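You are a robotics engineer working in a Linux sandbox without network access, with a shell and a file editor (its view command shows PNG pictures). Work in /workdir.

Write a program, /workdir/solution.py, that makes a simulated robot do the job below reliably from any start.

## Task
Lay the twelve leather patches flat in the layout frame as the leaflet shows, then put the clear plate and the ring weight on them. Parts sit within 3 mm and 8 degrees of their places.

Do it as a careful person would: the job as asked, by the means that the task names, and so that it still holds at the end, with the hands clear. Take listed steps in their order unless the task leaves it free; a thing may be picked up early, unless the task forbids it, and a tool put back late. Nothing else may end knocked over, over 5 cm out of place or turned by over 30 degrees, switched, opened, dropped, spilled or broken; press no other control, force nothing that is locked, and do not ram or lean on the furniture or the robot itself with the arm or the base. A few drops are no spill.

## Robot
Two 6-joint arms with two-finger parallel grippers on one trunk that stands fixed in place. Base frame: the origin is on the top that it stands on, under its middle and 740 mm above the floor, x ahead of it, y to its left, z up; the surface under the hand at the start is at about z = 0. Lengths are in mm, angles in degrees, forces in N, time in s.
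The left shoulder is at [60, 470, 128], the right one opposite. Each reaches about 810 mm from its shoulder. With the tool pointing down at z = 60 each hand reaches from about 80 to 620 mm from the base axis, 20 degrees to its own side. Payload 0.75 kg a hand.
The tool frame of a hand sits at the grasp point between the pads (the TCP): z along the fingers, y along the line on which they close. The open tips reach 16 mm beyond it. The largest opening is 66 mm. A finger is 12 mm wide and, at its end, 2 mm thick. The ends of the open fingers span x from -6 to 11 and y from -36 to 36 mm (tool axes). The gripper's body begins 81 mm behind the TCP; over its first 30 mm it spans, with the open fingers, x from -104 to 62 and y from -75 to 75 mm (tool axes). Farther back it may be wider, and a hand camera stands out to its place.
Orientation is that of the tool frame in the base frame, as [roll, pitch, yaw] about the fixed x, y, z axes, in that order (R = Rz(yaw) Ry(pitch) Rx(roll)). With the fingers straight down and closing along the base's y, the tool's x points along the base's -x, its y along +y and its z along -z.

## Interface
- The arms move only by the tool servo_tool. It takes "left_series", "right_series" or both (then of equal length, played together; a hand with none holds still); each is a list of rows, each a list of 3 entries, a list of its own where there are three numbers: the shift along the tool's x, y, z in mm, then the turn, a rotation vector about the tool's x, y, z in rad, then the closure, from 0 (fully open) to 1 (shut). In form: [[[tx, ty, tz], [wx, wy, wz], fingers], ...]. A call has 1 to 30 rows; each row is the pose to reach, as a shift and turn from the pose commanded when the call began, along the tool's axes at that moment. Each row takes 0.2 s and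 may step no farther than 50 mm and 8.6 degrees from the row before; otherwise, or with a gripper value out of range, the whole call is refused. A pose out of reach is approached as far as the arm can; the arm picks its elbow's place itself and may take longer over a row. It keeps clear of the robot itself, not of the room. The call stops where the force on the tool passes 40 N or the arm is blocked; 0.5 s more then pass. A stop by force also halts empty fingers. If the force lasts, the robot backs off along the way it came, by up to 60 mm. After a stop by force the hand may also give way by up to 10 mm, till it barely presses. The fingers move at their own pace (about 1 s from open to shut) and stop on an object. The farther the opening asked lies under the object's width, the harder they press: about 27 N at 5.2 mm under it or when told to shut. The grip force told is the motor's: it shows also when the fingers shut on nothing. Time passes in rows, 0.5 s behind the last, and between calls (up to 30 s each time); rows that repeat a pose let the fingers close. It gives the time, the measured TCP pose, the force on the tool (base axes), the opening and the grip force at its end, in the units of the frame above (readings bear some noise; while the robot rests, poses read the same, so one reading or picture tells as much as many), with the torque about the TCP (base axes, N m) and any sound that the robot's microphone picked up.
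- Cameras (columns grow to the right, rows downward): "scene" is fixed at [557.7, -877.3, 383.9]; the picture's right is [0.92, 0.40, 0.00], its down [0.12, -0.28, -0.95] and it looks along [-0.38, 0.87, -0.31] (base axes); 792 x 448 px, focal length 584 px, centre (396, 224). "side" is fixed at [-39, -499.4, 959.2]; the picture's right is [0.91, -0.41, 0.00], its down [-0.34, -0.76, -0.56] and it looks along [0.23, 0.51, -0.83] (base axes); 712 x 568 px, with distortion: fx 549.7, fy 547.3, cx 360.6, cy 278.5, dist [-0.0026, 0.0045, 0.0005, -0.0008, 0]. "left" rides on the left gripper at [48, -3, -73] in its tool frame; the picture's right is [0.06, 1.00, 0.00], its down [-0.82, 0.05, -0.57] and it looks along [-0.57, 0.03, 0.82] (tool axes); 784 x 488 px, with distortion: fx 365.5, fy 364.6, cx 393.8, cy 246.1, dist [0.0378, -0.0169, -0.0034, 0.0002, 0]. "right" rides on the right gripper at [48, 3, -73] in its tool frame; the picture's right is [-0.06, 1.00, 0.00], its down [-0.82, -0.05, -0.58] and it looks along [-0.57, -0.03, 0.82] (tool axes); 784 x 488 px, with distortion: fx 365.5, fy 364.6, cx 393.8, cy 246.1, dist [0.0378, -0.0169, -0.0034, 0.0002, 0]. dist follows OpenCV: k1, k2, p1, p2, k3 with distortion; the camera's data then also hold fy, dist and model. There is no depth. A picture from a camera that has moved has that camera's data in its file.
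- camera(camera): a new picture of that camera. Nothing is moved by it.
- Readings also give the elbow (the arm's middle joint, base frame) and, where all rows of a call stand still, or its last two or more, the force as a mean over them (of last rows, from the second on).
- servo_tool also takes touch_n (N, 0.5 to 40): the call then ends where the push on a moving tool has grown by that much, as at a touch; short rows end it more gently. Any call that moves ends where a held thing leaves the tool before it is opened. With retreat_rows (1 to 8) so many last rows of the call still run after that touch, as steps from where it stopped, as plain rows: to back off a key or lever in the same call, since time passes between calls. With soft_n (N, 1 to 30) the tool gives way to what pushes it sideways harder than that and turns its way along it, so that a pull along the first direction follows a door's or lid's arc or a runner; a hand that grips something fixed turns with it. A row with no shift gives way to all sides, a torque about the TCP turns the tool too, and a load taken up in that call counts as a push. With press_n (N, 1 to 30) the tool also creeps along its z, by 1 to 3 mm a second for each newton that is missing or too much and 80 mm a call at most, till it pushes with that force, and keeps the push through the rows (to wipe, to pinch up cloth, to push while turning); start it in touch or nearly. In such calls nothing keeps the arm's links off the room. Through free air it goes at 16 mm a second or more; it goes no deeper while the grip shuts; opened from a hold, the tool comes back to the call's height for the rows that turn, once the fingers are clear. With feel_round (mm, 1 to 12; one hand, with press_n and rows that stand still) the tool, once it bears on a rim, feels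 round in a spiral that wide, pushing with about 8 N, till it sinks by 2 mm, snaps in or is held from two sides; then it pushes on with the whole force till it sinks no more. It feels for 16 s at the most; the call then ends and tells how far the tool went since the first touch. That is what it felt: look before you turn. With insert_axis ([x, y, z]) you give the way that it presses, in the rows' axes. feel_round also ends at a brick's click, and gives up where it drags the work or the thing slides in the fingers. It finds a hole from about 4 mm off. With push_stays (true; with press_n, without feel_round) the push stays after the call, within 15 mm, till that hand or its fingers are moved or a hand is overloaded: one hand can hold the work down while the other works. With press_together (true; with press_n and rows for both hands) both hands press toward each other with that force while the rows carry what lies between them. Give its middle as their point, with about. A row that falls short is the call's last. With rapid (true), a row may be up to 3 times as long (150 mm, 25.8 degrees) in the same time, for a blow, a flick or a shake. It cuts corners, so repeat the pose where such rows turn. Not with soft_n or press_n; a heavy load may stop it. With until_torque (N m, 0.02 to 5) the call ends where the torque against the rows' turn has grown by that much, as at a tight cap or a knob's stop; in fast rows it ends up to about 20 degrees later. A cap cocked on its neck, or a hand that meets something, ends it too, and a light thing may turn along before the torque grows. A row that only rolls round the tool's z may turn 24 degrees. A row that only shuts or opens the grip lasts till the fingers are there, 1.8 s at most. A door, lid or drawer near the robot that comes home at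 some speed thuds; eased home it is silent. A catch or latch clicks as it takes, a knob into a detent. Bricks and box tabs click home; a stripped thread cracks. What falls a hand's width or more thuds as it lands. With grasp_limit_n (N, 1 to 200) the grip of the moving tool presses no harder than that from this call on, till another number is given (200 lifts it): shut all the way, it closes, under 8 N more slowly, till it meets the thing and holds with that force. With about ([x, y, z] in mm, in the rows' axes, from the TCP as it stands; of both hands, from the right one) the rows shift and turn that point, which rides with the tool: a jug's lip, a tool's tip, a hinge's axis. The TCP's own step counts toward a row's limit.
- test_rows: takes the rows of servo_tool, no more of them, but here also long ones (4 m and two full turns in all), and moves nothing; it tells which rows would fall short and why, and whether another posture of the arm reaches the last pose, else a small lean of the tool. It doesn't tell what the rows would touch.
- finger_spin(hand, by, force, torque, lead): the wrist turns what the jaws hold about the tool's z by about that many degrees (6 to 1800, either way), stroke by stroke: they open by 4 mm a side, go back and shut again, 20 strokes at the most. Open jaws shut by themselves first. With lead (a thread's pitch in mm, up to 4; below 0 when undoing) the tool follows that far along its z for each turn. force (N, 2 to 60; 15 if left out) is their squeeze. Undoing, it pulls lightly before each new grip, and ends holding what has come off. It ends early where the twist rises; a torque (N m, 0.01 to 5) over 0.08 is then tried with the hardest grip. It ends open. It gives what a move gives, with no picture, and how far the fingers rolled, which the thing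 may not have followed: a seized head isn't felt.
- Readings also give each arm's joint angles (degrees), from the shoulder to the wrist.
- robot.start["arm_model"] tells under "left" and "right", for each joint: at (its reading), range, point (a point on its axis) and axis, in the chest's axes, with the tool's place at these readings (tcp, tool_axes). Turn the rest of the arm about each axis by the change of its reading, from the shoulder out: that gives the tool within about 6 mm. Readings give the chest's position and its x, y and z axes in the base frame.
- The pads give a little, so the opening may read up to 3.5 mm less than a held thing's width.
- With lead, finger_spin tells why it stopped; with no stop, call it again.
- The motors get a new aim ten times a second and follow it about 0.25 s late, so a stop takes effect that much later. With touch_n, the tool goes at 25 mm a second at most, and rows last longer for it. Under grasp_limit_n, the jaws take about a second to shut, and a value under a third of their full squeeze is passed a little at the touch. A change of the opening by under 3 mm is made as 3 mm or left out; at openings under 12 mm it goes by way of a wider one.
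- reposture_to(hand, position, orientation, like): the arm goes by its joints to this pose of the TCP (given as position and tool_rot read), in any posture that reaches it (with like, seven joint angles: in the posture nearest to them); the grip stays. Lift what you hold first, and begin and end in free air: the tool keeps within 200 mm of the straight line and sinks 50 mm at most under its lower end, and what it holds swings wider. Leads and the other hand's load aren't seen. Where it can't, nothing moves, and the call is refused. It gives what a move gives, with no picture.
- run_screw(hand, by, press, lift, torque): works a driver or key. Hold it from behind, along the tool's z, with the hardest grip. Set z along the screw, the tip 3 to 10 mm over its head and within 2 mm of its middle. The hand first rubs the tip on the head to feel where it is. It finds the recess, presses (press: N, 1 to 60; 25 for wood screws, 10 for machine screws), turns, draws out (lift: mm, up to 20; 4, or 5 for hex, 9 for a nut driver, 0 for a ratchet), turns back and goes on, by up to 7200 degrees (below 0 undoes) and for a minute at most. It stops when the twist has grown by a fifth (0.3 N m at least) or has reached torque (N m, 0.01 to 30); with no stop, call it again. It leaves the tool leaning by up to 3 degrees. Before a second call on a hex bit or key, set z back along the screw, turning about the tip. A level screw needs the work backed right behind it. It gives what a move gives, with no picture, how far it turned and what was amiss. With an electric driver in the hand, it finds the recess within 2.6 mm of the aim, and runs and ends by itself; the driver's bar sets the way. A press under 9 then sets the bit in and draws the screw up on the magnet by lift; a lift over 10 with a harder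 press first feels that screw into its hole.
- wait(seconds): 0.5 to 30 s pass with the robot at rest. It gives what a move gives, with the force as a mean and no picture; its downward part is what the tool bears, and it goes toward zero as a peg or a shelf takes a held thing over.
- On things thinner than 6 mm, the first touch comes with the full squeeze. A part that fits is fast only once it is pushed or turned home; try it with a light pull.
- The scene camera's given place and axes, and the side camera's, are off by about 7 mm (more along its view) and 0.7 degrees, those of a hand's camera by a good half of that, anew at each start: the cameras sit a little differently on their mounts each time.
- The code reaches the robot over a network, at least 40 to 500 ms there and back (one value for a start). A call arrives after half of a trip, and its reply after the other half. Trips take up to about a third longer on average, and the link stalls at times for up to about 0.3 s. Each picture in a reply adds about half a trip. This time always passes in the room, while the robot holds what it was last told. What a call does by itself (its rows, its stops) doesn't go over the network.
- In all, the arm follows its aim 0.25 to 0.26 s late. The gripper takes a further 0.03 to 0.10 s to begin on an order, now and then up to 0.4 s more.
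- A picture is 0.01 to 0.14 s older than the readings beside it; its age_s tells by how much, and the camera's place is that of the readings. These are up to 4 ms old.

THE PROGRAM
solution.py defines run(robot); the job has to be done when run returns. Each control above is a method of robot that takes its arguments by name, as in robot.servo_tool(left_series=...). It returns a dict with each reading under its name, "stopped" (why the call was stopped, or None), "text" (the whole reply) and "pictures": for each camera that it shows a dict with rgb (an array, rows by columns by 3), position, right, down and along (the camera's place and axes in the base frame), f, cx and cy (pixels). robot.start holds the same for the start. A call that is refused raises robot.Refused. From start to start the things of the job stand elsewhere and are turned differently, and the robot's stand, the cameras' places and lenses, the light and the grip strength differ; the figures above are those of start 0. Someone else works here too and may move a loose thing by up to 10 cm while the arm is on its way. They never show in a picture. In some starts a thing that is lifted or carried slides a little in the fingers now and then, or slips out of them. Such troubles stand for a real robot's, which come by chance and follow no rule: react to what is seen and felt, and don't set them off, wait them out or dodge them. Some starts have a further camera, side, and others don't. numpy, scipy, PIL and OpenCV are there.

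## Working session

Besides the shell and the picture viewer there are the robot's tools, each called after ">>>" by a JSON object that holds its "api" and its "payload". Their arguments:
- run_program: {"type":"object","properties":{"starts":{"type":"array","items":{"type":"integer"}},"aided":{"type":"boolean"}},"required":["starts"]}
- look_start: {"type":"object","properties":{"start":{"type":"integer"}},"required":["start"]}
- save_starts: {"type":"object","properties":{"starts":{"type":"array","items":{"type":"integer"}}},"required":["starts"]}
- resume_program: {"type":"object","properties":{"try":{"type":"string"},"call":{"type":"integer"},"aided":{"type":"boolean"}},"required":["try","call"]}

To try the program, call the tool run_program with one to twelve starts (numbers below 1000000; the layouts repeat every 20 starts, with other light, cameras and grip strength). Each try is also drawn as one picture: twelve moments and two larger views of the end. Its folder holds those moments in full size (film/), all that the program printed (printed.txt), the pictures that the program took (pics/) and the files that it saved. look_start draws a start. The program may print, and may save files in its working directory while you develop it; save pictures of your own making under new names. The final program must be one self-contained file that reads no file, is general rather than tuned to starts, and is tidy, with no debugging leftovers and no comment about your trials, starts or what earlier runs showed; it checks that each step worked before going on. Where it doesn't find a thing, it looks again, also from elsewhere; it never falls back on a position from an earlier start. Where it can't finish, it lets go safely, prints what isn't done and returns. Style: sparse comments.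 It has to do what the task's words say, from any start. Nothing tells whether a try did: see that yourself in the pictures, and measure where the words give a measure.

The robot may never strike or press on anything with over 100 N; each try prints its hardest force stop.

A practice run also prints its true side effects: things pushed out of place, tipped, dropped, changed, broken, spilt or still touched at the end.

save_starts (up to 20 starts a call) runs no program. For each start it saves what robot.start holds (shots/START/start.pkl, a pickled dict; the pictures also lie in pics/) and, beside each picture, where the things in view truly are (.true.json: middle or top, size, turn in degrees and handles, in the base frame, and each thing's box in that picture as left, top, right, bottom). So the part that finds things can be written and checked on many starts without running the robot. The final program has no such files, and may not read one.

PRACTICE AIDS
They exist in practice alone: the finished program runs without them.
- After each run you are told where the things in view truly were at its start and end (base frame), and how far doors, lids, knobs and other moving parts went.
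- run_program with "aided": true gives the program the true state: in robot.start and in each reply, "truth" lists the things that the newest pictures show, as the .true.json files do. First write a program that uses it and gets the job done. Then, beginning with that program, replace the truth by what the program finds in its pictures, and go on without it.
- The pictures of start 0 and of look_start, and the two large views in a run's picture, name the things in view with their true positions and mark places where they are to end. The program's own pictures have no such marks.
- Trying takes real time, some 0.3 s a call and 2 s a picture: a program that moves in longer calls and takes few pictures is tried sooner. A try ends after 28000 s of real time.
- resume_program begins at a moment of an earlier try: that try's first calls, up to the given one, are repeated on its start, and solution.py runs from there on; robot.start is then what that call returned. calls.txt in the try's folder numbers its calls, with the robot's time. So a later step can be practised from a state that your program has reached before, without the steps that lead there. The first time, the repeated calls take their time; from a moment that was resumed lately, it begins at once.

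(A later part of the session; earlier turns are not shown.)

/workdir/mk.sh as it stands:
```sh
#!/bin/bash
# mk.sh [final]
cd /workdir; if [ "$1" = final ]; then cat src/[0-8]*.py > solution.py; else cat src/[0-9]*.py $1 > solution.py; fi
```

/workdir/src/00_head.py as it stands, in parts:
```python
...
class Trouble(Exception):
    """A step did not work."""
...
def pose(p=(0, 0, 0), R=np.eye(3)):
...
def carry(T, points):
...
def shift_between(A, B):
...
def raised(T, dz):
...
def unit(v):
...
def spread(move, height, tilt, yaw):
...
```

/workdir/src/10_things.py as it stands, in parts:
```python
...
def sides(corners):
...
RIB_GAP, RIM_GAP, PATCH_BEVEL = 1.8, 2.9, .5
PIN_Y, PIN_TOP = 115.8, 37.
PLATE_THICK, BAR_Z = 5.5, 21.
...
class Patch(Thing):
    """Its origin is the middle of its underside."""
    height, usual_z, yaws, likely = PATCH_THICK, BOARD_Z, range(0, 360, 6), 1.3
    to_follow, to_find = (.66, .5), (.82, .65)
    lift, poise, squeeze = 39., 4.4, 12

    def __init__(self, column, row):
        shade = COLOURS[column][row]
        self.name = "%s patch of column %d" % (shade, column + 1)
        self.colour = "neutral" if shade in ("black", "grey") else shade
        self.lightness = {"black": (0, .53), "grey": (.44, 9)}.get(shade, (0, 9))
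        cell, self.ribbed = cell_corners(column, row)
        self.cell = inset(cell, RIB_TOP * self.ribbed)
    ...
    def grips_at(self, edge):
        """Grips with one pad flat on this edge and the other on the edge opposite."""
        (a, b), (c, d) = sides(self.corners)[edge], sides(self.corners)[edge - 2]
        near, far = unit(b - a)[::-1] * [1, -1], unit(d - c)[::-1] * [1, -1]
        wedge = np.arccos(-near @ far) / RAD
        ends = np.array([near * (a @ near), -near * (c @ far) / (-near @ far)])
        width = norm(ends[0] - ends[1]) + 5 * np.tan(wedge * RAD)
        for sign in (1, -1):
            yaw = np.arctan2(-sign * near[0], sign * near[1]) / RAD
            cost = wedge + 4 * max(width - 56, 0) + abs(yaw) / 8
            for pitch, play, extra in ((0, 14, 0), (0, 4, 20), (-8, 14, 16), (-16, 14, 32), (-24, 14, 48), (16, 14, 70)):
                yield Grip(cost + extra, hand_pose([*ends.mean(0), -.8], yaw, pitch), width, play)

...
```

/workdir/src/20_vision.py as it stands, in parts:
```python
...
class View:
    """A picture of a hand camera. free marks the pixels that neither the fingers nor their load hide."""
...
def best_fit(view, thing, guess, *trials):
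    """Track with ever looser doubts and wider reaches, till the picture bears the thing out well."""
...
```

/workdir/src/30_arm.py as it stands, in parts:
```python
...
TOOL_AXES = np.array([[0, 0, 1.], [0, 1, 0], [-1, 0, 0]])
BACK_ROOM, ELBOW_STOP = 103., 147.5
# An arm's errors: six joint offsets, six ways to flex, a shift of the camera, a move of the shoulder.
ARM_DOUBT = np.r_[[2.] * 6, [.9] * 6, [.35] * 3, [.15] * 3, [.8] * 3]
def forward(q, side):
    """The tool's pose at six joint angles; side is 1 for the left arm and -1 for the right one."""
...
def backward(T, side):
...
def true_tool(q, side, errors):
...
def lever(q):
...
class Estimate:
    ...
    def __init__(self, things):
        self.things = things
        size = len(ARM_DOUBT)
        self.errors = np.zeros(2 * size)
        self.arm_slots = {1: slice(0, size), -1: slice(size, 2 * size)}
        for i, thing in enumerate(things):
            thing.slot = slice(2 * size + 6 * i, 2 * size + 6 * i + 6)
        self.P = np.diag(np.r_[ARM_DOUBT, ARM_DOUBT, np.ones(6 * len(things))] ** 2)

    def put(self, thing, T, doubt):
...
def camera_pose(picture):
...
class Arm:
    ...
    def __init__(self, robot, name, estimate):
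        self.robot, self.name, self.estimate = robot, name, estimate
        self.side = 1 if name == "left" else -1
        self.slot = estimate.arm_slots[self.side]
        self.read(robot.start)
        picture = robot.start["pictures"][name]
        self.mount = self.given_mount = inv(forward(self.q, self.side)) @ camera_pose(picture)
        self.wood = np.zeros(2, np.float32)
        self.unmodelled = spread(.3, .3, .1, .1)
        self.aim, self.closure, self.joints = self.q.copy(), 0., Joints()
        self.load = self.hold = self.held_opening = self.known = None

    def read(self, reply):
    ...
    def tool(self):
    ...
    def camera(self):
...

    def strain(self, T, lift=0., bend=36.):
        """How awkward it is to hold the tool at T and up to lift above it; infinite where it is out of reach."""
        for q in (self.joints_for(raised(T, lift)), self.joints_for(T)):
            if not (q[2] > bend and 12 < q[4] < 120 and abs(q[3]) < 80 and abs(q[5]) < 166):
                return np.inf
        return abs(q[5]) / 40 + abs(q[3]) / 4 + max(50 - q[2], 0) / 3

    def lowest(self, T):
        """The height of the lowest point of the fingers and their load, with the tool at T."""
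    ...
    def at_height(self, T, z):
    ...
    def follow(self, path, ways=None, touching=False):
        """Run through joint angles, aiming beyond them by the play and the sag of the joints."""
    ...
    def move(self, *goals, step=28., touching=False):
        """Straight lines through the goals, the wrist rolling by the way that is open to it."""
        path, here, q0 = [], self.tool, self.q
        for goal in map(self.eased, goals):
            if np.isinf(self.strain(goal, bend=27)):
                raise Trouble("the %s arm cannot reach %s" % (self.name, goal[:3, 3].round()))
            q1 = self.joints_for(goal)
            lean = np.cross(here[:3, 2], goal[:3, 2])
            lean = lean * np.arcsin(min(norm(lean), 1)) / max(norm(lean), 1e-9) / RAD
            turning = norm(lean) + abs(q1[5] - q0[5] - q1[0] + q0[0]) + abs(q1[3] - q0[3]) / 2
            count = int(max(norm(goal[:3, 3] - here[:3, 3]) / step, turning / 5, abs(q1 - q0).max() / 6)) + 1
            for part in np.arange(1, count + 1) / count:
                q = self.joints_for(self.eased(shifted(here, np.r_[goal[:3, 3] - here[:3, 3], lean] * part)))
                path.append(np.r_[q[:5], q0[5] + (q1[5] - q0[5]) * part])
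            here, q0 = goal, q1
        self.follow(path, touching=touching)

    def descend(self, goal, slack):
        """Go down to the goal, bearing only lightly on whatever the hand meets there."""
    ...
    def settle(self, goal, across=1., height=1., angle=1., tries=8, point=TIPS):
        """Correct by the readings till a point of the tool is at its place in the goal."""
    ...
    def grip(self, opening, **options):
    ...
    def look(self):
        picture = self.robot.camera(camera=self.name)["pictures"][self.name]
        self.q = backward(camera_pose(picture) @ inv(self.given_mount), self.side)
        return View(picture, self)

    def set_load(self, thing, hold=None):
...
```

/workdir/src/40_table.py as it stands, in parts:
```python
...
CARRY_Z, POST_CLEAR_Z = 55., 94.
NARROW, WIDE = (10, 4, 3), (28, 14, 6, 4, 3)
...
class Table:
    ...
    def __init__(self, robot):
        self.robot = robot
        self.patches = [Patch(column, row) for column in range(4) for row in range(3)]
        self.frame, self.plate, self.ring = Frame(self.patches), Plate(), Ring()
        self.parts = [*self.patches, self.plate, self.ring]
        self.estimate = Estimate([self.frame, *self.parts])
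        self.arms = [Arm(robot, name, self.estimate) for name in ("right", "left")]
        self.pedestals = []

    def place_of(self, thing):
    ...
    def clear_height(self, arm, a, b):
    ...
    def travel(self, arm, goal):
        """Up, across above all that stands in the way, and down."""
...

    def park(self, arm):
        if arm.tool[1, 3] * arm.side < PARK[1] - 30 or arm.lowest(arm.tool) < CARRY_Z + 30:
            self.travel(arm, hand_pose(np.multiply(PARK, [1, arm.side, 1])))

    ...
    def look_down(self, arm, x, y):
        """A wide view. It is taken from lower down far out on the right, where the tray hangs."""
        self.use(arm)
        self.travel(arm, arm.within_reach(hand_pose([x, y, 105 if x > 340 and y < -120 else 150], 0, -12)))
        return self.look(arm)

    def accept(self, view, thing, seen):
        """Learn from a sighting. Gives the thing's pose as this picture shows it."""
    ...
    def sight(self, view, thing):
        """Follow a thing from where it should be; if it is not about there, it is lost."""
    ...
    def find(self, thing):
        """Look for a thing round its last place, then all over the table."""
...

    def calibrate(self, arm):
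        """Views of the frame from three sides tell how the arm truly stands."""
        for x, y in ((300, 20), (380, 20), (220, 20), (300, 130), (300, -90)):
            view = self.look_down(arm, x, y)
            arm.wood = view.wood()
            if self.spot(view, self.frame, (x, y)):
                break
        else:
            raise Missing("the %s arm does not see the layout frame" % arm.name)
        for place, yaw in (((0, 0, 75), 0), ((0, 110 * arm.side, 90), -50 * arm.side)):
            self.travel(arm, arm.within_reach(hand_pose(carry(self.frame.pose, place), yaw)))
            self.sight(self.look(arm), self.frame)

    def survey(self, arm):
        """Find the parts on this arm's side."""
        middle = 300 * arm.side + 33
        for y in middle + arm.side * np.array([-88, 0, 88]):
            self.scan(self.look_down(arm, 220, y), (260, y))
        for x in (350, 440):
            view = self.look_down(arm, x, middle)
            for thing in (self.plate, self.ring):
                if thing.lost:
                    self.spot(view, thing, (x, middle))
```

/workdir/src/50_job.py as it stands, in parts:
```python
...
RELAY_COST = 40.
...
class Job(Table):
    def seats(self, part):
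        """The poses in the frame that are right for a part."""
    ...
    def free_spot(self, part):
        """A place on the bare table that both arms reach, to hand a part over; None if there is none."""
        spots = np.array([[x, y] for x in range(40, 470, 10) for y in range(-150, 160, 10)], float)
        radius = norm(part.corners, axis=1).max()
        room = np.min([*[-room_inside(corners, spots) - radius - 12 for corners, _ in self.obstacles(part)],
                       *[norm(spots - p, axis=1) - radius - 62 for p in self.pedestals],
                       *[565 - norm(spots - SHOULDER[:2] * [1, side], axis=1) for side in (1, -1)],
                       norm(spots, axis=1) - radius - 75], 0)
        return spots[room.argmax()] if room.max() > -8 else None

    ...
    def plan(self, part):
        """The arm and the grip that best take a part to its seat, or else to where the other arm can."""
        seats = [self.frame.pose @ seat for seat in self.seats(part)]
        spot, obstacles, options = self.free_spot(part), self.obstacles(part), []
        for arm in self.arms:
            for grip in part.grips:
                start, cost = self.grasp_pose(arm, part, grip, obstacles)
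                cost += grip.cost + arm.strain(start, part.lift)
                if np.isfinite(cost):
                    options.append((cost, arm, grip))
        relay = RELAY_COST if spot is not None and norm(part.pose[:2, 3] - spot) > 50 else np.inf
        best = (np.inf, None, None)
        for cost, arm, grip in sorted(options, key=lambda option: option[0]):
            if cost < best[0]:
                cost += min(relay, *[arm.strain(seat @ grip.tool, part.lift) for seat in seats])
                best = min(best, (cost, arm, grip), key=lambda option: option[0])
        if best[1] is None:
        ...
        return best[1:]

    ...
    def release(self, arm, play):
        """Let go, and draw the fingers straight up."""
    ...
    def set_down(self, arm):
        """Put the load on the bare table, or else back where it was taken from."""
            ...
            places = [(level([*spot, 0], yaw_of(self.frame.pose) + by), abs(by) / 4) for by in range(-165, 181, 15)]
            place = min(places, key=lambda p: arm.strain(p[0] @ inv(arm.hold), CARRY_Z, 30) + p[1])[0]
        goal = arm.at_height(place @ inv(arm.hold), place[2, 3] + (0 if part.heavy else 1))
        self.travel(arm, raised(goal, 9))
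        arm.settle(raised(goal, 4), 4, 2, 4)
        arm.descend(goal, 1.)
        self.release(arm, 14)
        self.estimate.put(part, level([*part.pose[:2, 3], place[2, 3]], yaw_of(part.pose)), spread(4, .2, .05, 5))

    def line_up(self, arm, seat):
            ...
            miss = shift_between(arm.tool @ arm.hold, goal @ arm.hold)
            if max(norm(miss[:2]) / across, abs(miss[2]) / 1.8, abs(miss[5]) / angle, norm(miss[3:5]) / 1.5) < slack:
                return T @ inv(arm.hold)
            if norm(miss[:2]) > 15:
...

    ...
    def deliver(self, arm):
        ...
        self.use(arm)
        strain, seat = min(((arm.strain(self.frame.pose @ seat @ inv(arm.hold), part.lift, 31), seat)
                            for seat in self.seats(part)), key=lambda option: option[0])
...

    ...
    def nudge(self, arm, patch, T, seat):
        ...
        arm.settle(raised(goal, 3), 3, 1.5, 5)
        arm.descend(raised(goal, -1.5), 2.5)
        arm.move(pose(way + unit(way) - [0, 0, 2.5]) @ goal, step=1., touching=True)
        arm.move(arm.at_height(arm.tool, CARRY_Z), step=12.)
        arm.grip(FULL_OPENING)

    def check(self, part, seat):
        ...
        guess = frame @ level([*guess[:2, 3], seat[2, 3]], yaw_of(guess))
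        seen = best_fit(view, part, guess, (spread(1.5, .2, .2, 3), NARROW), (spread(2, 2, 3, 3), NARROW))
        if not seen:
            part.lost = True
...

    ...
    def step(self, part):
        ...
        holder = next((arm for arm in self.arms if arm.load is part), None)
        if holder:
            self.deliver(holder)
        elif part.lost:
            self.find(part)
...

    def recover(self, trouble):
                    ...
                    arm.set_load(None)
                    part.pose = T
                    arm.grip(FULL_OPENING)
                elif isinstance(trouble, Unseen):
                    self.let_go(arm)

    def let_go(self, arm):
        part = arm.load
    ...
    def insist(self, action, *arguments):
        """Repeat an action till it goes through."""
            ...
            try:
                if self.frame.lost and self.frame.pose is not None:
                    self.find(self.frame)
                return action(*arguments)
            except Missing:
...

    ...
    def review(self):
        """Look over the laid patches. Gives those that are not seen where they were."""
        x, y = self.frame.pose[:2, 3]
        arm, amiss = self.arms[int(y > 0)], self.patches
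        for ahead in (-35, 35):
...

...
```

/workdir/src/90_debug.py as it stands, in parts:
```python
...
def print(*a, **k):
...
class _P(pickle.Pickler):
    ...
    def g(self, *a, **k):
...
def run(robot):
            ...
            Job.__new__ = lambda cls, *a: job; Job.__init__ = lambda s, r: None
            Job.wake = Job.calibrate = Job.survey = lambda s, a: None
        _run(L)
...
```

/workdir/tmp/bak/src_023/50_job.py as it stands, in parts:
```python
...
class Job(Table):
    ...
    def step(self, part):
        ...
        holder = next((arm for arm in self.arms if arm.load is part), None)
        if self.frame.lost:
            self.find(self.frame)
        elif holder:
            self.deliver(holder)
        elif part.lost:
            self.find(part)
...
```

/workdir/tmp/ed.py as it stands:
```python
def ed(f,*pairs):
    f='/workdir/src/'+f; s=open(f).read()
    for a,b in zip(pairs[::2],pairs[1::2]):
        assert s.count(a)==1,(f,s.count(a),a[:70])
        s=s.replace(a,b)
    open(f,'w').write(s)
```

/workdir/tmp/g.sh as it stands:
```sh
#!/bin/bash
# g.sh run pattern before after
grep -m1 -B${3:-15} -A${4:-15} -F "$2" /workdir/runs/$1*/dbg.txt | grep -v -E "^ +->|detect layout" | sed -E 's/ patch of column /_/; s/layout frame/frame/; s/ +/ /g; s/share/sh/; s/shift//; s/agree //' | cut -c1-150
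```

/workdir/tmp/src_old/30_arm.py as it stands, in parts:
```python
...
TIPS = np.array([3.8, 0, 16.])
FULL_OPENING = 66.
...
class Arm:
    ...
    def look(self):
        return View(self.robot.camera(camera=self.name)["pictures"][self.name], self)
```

```bash
cd /workdir && cat tmp/creep.py; python3 tmp/creep.py 024_start120 390 402 all; tmp/g.sh 024_start120 "blocked" 14 6; cat tmp/t27.py; for r in runs/024*; do echo $r $(grep -c nudge $r/dbg.txt) $(grep -c set_down $r/dbg.txt); done
```

```text
exec(open('/workdir/tmp/core.py').read()); import sys
L=pickle.load(open(glob.glob('/workdir/runs/'+sys.argv[1]+'*/log.pkl')[0],'rb')); a,b=int(sys.argv[2]),int(sys.argv[3]); st=L[0][2]
f=lambda d,h:pose(d[h+'_position'],Rotation.from_euler('xyz',d[h+'_tool_rot'],degrees=True).as_matrix())
last=None
for i in range(a,b):
    n,kw,d=L[i]
    if n=='camera':
        h=kw['camera']; M=inv(f(st,h))@camera_pose(st['pictures'][h]); T=camera_pose(d['pictures'][h])@inv(M); t=None
    elif n=='servo_tool': h=[k for k in kw if 'series' in k][0][:-7]; T=f(d,h); t=d['t']
    else: continue
    q=backward(T,1 if h=='left' else -1)
    if last is not None and (n=='camera' or len(sys.argv)>4): print(i,n[:6],t,shift_between(last[0]@pose(TIPS),T@pose(TIPS)),'dq',q-last[1], q.round(0) if i<a+12 else '')
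    last=T,q
391 camera None [-0.48 -0.04 -0.01  0.01  0.04 -0.04] dq [ 0.03 -0.05  0.09  0.03 -0.02 -0.02] [ 52.  48.  47.   0.  77. -11.]
392 servo_ 441.1 [ -0.56   0.06 -35.48   0.04   0.1    0.03] dq [ 0.02  1.47  4.07  0.05 -5.44  0.03] [ 52.  49.  52.   0.  71. -11.]
393 servo_ 441.9 [-0.9  -0.06 -4.11 -0.22 -0.   -0.11] dq [ 0.02 -0.09  1.    0.16 -1.08 -0.13] [ 52.  49.  53.   0.  70. -12.]
394 servo_ 443.6 [-0.1 -0.2  0.5  0.   0.   0. ] dq [ 0.02 -0.   -0.09 -0.    0.1   0.02] [ 52.  49.  52.   0.  70. -12.]
395 servo_ 445.2 [-0.67  0.66 50.31  0.22  0.22  0.09] dq [ 0.   -1.93 -6.09  0.01  8.33  0.14] [ 52.  47.  46.   0.  79. -11.]
396 servo_ 446.7 [-1.05  1.34 43.71  0.13  0.18 -0.01] dq [-0.02 -0.15 -8.09  0.05  8.46  0.03] [ 52.  47.  38.   0.  87. -11.]
397 servo_ 448.0 [-57.47   0.8  -64.21   5.43   3.97  -3.7 ] dq [ 4.67 -2.17 16.04 -0.05 -7.16  0.92] [ 56.  45.  54.   0.  80. -10.]
399 servo_ 451.1 [-20.31  -3.37  72.02   0.35  -0.07  -1.3 ] dq [ 2.08 -3.45 -7.48 -0.27 11.19  0.86] [ 58.  41.  47.   0.  91. -10.]
400 servo_ 452.7 [-90.71 -17.72   0.86  -7.47  -3.29  -8.81] dq [  9.48 -14.04  24.5    0.39 -18.6    0.53] [68. 27. 71.  1. 72. -9.]
401 camera None [-0.37  0.   -0.11 -0.02  0.03 -0.02] dq [ 0.02 -0.03  0.08  0.04 -0.05 -0.01] [68. 27. 71.  1. 72. -9.]
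 fetch ring weight
 plan left cost 8 width 54.0 play 12 tilt 8 yaw -60 at [421.38 11.27 -2.54 0.23 0.57 0.13]
 [pic 389 left]
 sight ring weight: 1.00 sh 1.00  [-0.75 0.08 -1.38 0.37 -0.11 -0.01]
 settle True 0 [-1.12 -0.03 -0.9 -0.23 -0.09 0.02]
 [pic 391 left]
 sight ring weight: 1.00 sh 1.00  [-0.01 -0.03 0.25 -0.07 -0.02 0.03]
 settle True 0 [ 0.11 -0.46 0.23 -0.3 -0.22 -0.03]
 descend 1 [ 0.97 -0.44 1.83 -0.08 -0.21 0.07]
 grip 0 -> 52.4
STEP ring weight call 395 t 445.2
 deliver left
 [call 397] stopped in row 4 (left hand): the arm was blocked; the commanded pose is now the measured one
!! again (call 397): left arm: stopped in row 4 (left hand): the arm was blocked; the commanded pose is now the measured one
STEP ring weight call 398 t 449.1
 deliver left
 [pic 401 left]
 look ring weight: 0.33 sh 0.78  [ 0.49 -0.51 0.35 0.03 0. -0.01]
 look ring weight: 1.00 sh 0.74  [ 0.87 -1.3 0.48 -7.74 -2.22 0.1 ]
# offline plan on true layouts
exec(open('/workdir/tmp/core.py').read()); import json,sys
for s in map(int,sys.argv[1:]):
    st=pickle.load(open(f'/workdir/shots/{s}/start.pkl','rb')); job=Job(R0(st))
    t=json.load(open(sorted(glob.glob(f'/workdir/shots/{s}/pics/*scene*.true.json'))[0])); t=t.get('things',t) if isinstance(t,dict) else t
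    if s==0: print([(x['name'][:7],x['yaw']) for x in t])
    P=[x for x in t if 'leather' in x['name']]; f=[x for x in t if 'frame' in x['name']][0]
    job.estimate.put(job.frame,level([*f['centre'][:2],0],f['yaw']+90),spread(1,1,1,1))
    for p,x in zip(job.patches,P):
        job.estimate.put(p,level([*x['centre'][:2],17],(x['yaw']+90+45)%90-45),spread(1,1,1,1)); job.pedestals.append(p.pose[:2,3])
    out=[]
    for p in job.patches:
        arm,g=job.plan(p); T,c=job.grasp_pose(arm,p,g,job.obstacles(p)); lean=turn_of((inv(p.pose@g.tool)@T)[:3,:3])
        direct=np.isfinite(arm.strain(job.frame.pose@p.seats[0]@g.tool,p.lift))
        if abs(lean).max()>.1 or tilt_of(g.tool)<179: out.append('%s@%s %s pitch%.0f yaw%.0f w%.0f lean%s %s'%(p.name[:5]+p.name[-1],p.pose[:2,3],arm.name[0],180-tilt_of(g.tool),yaw_of(g.tool@pose(R=DOWN)),g.width,lean[:2].round(1),'' if direct else 'RELAY'))
    print(s,*out,sep='\n    ')
runs/024_start106 1 3
runs/024_start107 0 4
runs/024_start108 4 3
runs/024_start109 0 9
runs/024_start116 0 4
runs/024_start120 0 2
```

```bash
cd /workdir && cat tmp/lag.py; python3 tmp/lag.py 024 2>&1 | tail -60; grep -E "plan|set_down|STEP ring|STEP clear" runs/024_start120/dbg.txt | tail -14 | cut -c1-150
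```

```text
exec(open('/workdir/tmp/core.py').read()); import sys
f=lambda d,h:pose(d[h+'_position'],Rotation.from_euler('xyz',d[h+'_tool_rot'],degrees=True).as_matrix())
for pat in sys.argv[1:]:
 for p in sorted(glob.glob('/workdir/runs/'+pat+'*/log.pkl')):
    L=pickle.load(open(p,'rb')); C={h:f(L[0][2],h) for h in ('left','right')}; A=[]; out=[]
    for i,(n,kw,d) in enumerate(L):
        if n=='reposture_to': C[kw['hand']]=pose(kw['position'],Rotation.from_euler('xyz',kw['orientation'],degrees=True).as_matrix())
        if n=='servo_tool':
            h=[k for k in kw if 'series' in k][0][:-7]; r=kw[h+'_series'][-1]; sd=1 if h=='left' else -1
            C[h]=C[h]@pose(r[0],turn(np.array(r[1])/RAD)); q=backward(f(d,h),sd); lag=backward(C[h],sd)-q
            if d['stopped']: C[h]=f(d,h)
            A.append(lag)
            if i>8 and (lag[1]<-4.7 or lag[1]>2 or abs(lag[[0,2,3,4,5]]).max()>2.6): out.append('   %d %s q%s lag%s w%.0f %s'%(i,h[0],q[:3].round(),lag.round(1),d[h+'_gripper_width'],(d['stopped'] or '')[:40]))
    print(p.split('/')[3],len(out),np.percentile(np.array(A)[:,1],[1,50,99]),*out[:4],sep='\n' if 0 else ' ')
024_start106 0 [-3.91 -1.05  0.46]
024_start107 0 [-4.11 -1.28  0.26]
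024_start108 1 [-3.21 -1.28  0.52]    188 r q[84. 40. 60.] lag[ 0.1  0.7 -2.7 -0.   1.1  0. ] w52 
024_start109 27 [-2.49  0.2   4.8 ]    57 r q[78. 40. 67.] lag[-0.4  2.2  0.8  0.1 -1.4  0. ] w53     58 r q[78. 40. 67.] lag[-0.1  2.7 -0.3 -0.3 -1.4  0.1] w53     59 r q[78. 40. 67.] lag[-0.1  3.2 -0.2 -0.4 -1.5  0. ] w54     60 r q[78. 40. 67.] lag[-0.2  3.6 -0.2 -0.3 -1.6 -0.3] w53 stopped in row 1 (right hand): the force
024_start116 2 [-4.28 -0.91  0.52]    465 r q[67. 49. 38.] lag[-0.  -4.9  0.5 -0.2 -0.3  0.1] w53     472 r q[67. 49. 37.] lag[ 0.  -5.1  1.4  0.  -1.  -0.1] w53 
024_start120 7 [-3.12 -0.86  0.45]    397 l q[56. 45. 54.] lag[ 11.5 -19.9  16.6   0.2  -7.4   1.3] w52 stopped in row 4 (left hand): the arm wa    399 l q[58. 41. 47.] lag[-1.  -1.8 -3.5  0.2  1.7 -0.2] w52     402 l q[68. 34. 60.] lag[-1.   0.7 -3.3  0.   1.9 -0.2] w52     406 l q[68. 35. 60.] lag[-1.2 -2.3 -2.9  0.4  0.9 -0.3] w52 
    plan right cost 4 width 45.3 play 14 tilt 0 yaw 4 at [ 190.41 -232.19   16.96   -0.     -0.     10.12]
    plan right cost 36 width 48.5 play 14 tilt 16 yaw 4 at [ 198.09 -404.06   16.97    0.     -0.     -1.16]
    plan left cost 4 width 51.5 play 14 tilt 0 yaw 4 at [194.43 302.38  16.98  -0.     0.     8.24]
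  set_down left
    plan right cost 4 width 51.5 play 14 tilt 0 yaw 4 at [100.75 -80.79   0.     0.     0.     1.13]
STEP clear plate call 350 t 401.2
    plan left cost 0 width 18.0 play 24 tilt 0 yaw 180 at [395.78 295.99  20.23   0.63  -0.29 178.21]
STEP clear plate call 359 t 411.6
STEP clear plate call 385 t 433.3
STEP ring weight call 386 t 433.3
    plan left cost 8 width 54.0 play 12 tilt 8 yaw -60 at [421.38  11.27  -2.54   0.23   0.57   0.13]
STEP ring weight call 395 t 445.2
STEP ring weight call 398 t 449.1
STEP ring weight call 422 t 468.4
```

```bash
cd /workdir && cat > tmp/f1.py <<'EOF'
exec(open('/workdir/tmp/ed.py').read())
ed('10_things.py',
"PIN_Y, PIN_TOP = 115.8, 37.", "PIN_Y, PIN_TOP, PIN_ROOM = 115.8, 37., 14.5",
"lift, poise, squeeze = 39., 4.4, 12", "lift, poise, squeeze = 39., 6., 12",
'''        """Grips with one pad flat on this edge and the other on the edge opposite."""
''', '''        """Grips with one pad flat on this edge and the other on the edge opposite, clear of the frame's pins."""
''',
'''        ends = np.array([near * (a @ near), -near * (c @ far) / (-near @ far)])
''', '''        middle, along, centre = self.seats[0][:2, 3], unit(b - a), np.zeros(2)
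        pin = [0, np.copysign(PIN_Y, middle[1])] - middle
        if norm(pin) < 50 and abs(pin @ along) < PIN_ROOM:
            centre = along * (pin @ along - np.copysign(PIN_ROOM, pin @ along))
        ends = centre + np.outer([(a - centre) @ near, (c - centre) @ far / (near @ far)], near)
''')
ed('30_arm.py',
'''        size = len(ARM_DOUBT)
        self.errors = np.zeros(2 * size)
        self.arm_slots''', '''        size = len(ARM_DOUBT)
        self.arm_slots''',
'''        self.P = np.diag(np.r_[ARM_DOUBT, ARM_DOUBT, np.ones(6 * len(things))] ** 2)
''', '''        self.forget()

    def forget(self):
        self.errors = np.zeros(2 * len(ARM_DOUBT))
        self.P = np.diag(np.r_[ARM_DOUBT, ARM_DOUBT, np.ones(6 * len(self.things))] ** 2)
        for thing in self.things:
            thing.pose, thing.lost = None, True
''',
"BACK_ROOM, ELBOW_STOP = 103., 147.5", "BACK_ROOM, ELBOW_STOP, LONG_LEVER = 103., 147.5, 480.",
'''        picture = robot.start["pictures"][name]
        self.mount = self.given_mount = inv(forward(self.q, self.side)) @ camera_pose(picture)
''', '''        self.mount = inv(forward(self.q, self.side)) @ camera_pose(robot.start["pictures"][name])
''',
'''    def strain(self, T, lift=0., bend=36.):''', '''    def strain(self, T, lift=0., heavy=False, bend=36.):''',
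'''        return abs(q[5]) / 40 + abs(q[3]) / 4 + max(50 - q[2], 0) / 3
''', '''        return abs(q[5]) / 40 + abs(q[3]) / 4 + max(50 - q[2], 0) / 3 + heavy * max(lever(q) - LONG_LEVER, 0) / 2
''',
'''        path, here, q0 = [], self.tool, self.q
''', '''        path, here, q0 = [], self.tool, self.q
        step = min(step, 14.) if self.burdened() else step
''',
'''        self.follow(path, touching=touching)

''', '''        while len(path) > 1 and self.burdened() and not touching:
            q = path.pop(0)
            self.follow([q])
            if true_tool(q, self.side, self.errors)[2, 3] - self.tool[2, 3] > 12 and q[1] < path[0][1] + 99:
                raise Trouble("the %s arm sinks under its load" % self.name)
        self.follow(path, touching=touching)

    def burdened(self):
        """Whether the shoulder is near the most that it can lift."""
        return self.load is not None and self.load.heavy and lever(self.q) > LONG_LEVER + 30

''',
" and q[1] < path[0][1] + 99", "",
'''        picture = self.robot.camera(camera=self.name)["pictures"][self.name]
        self.q = backward(camera_pose(picture) @ inv(self.given_mount), self.side)
        return View(picture, self)
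''', '''        return View(self.robot.camera(camera=self.name)["pictures"][self.name], self)
''')
ed('40_table.py',
'''        self.pedestals = []
''', '''        self.pedestals, self.bad_spots = [], []
''',
'''    def park(self, arm):
''', '''    def withdraw(self, arm):
        """Draw an empty hand straight up, and open it."""
        if arm.lowest(arm.tool) < CARRY_Z - 6:
            arm.move(arm.at_height(arm.tool, self.clear_height(arm, arm.tool, arm.tool)), step=12.)
        arm.grip(FULL_OPENING)

    def park(self, arm):
''',
'''    def calibrate(self, arm):
        """Views of the frame from three sides tell how the arm truly stands."""
''', '''    def circle_frame(self, arm):
        """Find the frame, and view it from two more sides. Gives the place from where it was found."""
''',
'''            self.sight(self.look(arm), self.frame)

    def survey''', '''            self.sight(self.look(arm), self.frame)
        return x, y

    def calibrate(self):
        """The frame tells how both arms truly stand. The first view is repeated, to show that it stayed put."""
        self.estimate.forget()
        places = [self.circle_frame(arm) for arm in self.arms]
        before = self.frame.pose
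        after = self.sight(self.look_down(self.arms[0], *places[0]), self.frame)
        if abs(shift_between(before, after)).max() > 3:
            raise Trouble("the layout frame has been moved")

    def survey''')
ed('50_job.py',
'''                       *[norm(spots - p, axis=1) - radius - 62 for p in self.pedestals],
''', '''                       *[norm(spots - p, axis=1) - radius - 62 for p in self.pedestals],
                       *[norm(spots - p, axis=1) - 60 for p in self.bad_spots],
''',
"cost += grip.cost + arm.strain(start, part.lift)", "cost += grip.cost + arm.strain(start, part.lift, part.heavy)",
'''        relay = RELAY_COST if spot''', '''        relay = RELAY_COST * (1 + 2 * part.heavy) if spot''',
"*[arm.strain(seat @ grip.tool, part.lift) for seat in seats]", "*[arm.strain(seat @ grip.tool, part.lift, part.heavy) for seat in seats]",
"arm.strain(p[0] @ inv(arm.hold), CARRY_Z, 30)", "arm.strain(p[0] @ inv(arm.hold), CARRY_Z, bend=30)",
'''        self.travel(arm, raised(goal, 9))
        arm.settle(raised(goal, 4), 4, 2, 4)
        arm.descend(goal, 1.)
        self.release(arm, 14)
''', '''        self.travel(arm, raised(goal, 26))
        try:
            for above in (18, 11, 4):
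                arm.descend(raised(goal, above), 3.)
            arm.settle(raised(goal, 4), 4, 2, 4)
            arm.descend(goal, 1.)
        except Trouble:
            self.bad_spots.append(place[:2, 3])
            raise
        self.release(arm, 14)
''',
'''            if max(norm(miss[:2]) / across, abs(miss[2]) / 1.8, abs(miss[5]) / angle, norm(miss[3:5]) / 1.5) < slack:
''', '''            worst = max(norm(miss[:2]) / across, -miss[2] / 1.8, abs(miss[5]) / angle, norm(miss[3:5]) / 1.5)
            if worst < slack and miss[2] < 1.8:
''',
"part.lift, 31), seat)", "part.lift, bend=31), seat)",
'''            self.look(arm)
            return self.set_down(arm)
''', '''            if not part.heavy:
                self.sight(self.look_down(arm, *self.frame.pose[:2, 3] + [-40, 40 * arm.side]), self.frame)
            return self.set_down(arm)
''',
'''        arm.descend(raised(goal, -1.5), 2.5)
        arm.move(pose(way + unit(way) - [0, 0, 2.5]) @ goal, step=1., touching=True)
        arm.move(arm.at_height(arm.tool, CARRY_Z), step=12.)
        arm.grip(FULL_OPENING)
''', '''        arm.descend(raised(goal, -2), 4.5)
        touch, push = carry(arm.tool, TIPS), way
        for _ in range(4):
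            arm.move(pose([*(touch - start + push)[:2], -3]) @ goal, step=1., touching=True)
            short = norm(way) + .5 - (carry(arm.tool, TIPS) - touch) @ unit(way)
            if short < .5:
                break
            push = push + unit(way) * min(short, 2.5)
        patch.pose = seat
        self.withdraw(arm)
''',
'''        seen = best_fit(view, part, guess, (spread(1.5, .2, .2, 3), NARROW), (spread(2, 2, 3, 3), NARROW))
''', '''        seen = best_fit(view, part, guess, (spread(1.5, .2, .2, 3), NARROW), (spread(2, 2, 3, 3), NARROW),
                        (spread(4, 2, 3, 5), WIDE))
''',
'''        if holder:
            self.deliver(holder)
''', '''        if self.frame.lost:
            self.find(self.frame)
        elif holder:
            self.deliver(holder)
''',
'''                    part.pose = T
                    arm.grip(FULL_OPENING)
                elif isinstance(trouble, Unseen):
                    self.let_go(arm)
''', '''                    part.pose = T
                elif isinstance(trouble, Unseen):
                    self.let_go(arm)
            if not arm.load and arm.closure > 0:
                self.withdraw(arm)
''',
'''                if self.frame.lost and self.frame.pose is not None:
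                    self.find(self.frame)
                return action''', '''                return action''',
'''        x, y = self.frame.pose[:2, 3]
        arm, amiss''', '''        if self.frame.lost:
            self.find(self.frame)
        x, y = self.frame.pose[:2, 3]
        arm, amiss''',
'''        for arm in self.arms:
            self.insist(self.calibrate, arm)
            self.insist(self.survey, arm)
''', '''        self.insist(self.calibrate)
        for arm in self.arms:
            self.insist(self.survey, arm)
''')
ed('90_debug.py', "lambda s, a: None", "lambda s, *a: None")
EOF
python3 tmp/f1.py && cat tmp/core.py && python3 - <<'EOF'
exec(open('/workdir/tmp/core.py').read())
for c,r in ((0,1),(3,1),(0,0),(1,1)):
    p=Patch(c,r)
    print(p.name,[(round(g.cost),round(g.width,1),carry(p.seats[0]@g.tool,TIPS).round(1)) for g in p.grips[::6]])
EOF
```

```text
import glob,pickle,time
for _f in sorted(glob.glob('/workdir/src/[0-5]*.py')): exec(compile(open(_f).read(),_f,'exec'))
np.set_printoptions(precision=2,suppress=True,linewidth=180)
class R0:
    def __init__(s,st): s.start=st
def draw(view,*ss):
    im=np.clip(view.rgb[:,:,::-1]*170,0,255).astype(np.uint8); im[view.free==0]=im[view.free==0]//2+np.uint8([40,0,0])
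    for s in ss:
        if s is None: continue
        for p,g in zip(*s.debug[:2]): cv2.circle(im,tuple((p*4).round().astype(int)),6,(0,255,0) if g>.5 else (255,0,255),-1,cv2.LINE_AA,2)
    return im
def sheet(ims,cols,sc,out='/workdir/tmp/a.jpg'):
    ims=[cv2.resize(i,None,fx=sc,fy=sc,interpolation=cv2.INTER_AREA) for i in ims]
    while len(ims)%cols: ims.append(ims[0]*0)
    cv2.imwrite(out,np.vstack([np.hstack(ims[i:i+cols]) for i in range(0,len(ims),cols)]))
grey patch of column 1 [(6, np.float64(50.5), array([-14.5,  78.3,  15.2])), (28, np.float64(50.5), array([-14.5,  78.3,  15.2])), (39, np.float64(50.7), array([-0.2, 81.2, 15.2])), (36, np.float64(50.7), array([-0.2, 81.2, 15.2]))]
grey patch of column 4 [(4, np.float64(49.1), array([ 12. , -79. ,  15.2])), (26, np.float64(49.1), array([ 12. , -79. ,  15.2])), (12, np.float64(43.9), array([  2.6, -79.2,  15.2])), (15, np.float64(43.9), array([  2.6, -79.2,  15.2]))]
black patch of column 1 [(6, np.float64(53.8), array([-46.6,  76.6,  15.2])), (28, np.float64(53.8), array([-46.6,  76.6,  15.2])), (24, np.float64(38.9), array([-46.2,  75.4,  15.2])), (24, np.float64(38.9), array([-46.2,  75.4,  15.2]))]
black patch of column 2 [(11, np.float64(53.2), array([ 5.8, 25.5, 15.2])), (32, np.float64(53.2), array([ 5.8, 25.5, 15.2])), (32, np.float64(48.2), array([ 6.5, 23.8, 15.2])), (35, np.float64(48.2), array([ 6.5, 23.8, 15.2]))]
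```

```bash
cd /workdir && cat > tmp/f2.py <<'EOF'
exec(open('/workdir/tmp/ed.py').read())
ed('30_arm.py',
'''        while len(path) > 1 and self.burdened() and not touching:
            q = path.pop(0)
            self.follow([q])
            if true_tool(q, self.side, self.errors)[2, 3] - self.tool[2, 3] > 12:
''','''        floor = min(self.tool[2, 3], here[2, 3]) - 12
        while len(path) > 1 and self.burdened() and not touching:
            self.follow([path.pop(0)])
            if self.tool[2, 3] < floor:
''')
EOF
python3 tmp/f2.py && ./mk.sh && python3 -c "import ast;ast.parse(open('solution.py').read())"
python3 - <<'EOF'
import json,glob
for s in range(20):
    t=json.load(open(sorted(glob.glob(f'/workdir/shots/{s}/pics/*scene*.true.json'))[0])); t=t.get('things',t) if isinstance(t,dict) else t
    g=lambda k:[(round(x['centre'][0]),round(x['centre'][1]),round(x['yaw'])) for x in t if k in x['name']]
    print(s,'frame',g('frame'),'plate',g('plate'),'ring',g('ring'))
EOF
```

```text
0 frame [(256, -7, -89)] plate [(397, 296, -92)] ring [(424, 11, 12)]
1 frame [(336, 46, -88)] plate [(454, 355, -89)] ring [(122, -6, 85)]
2 frame [(287, 13, -99)] plate [(446, 308, -94)] ring [(451, -86, -177)]
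3 frame [(338, 63, -102)] plate [(451, 369, -90)] ring [(483, -185, 143)]
4 frame [(285, 71, -91)] plate [(447, 352, -90)] ring [(478, -227, -35)]
5 frame [(285, 9, -109)] plate [(451, 329, -90)] ring [(402, -300, 8)]
6 frame [(240, 54, -95)] plate [(403, 346, -91)] ring [(342, -158, -21)]
7 frame [(330, 50, -97)] plate [(447, 352, -90)] ring [(438, -344, 125)]
8 frame [(291, 62, -95)] plate [(447, 352, -90)] ring [(373, -364, -139)]
9 frame [(336, 72, -90)] plate [(447, 352, -90)] ring [(446, -184, 6)]
10 frame [(339, 32, -91)] plate [(451, 365, -89)] ring [(499, -233, -5)]
11 frame [(318, 66, -94)] plate [(447, 352, -90)] ring [(438, -321, -98)]
12 frame [(297, 17, -95)] plate [(447, 302, -90)] ring [(485, -193, 142)]
13 frame [(336, 59, -98)] plate [(455, 367, -89)] ring [(398, -273, 84)]
14 frame [(330, 64, -91)] plate [(447, 352, -90)] ring [(431, -148, 60)]
15 frame [(298, 52, -89)] plate [(447, 352, -90)] ring [(397, -350, 165)]
16 frame [(285, 42, -93)] plate [(398, 358, -94)] ring [(441, -260, -41)]
17 frame [(287, 57, -91)] plate [(447, 355, -92)] ring [(454, 26, 41)]
18 frame [(316, 6, -89)] plate [(448, 307, -94)] ring [(475, -106, -145)]
19 frame [(298, 41, -90)] plate [(447, 352, -90)] ring [(427, -301, 61)]
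```

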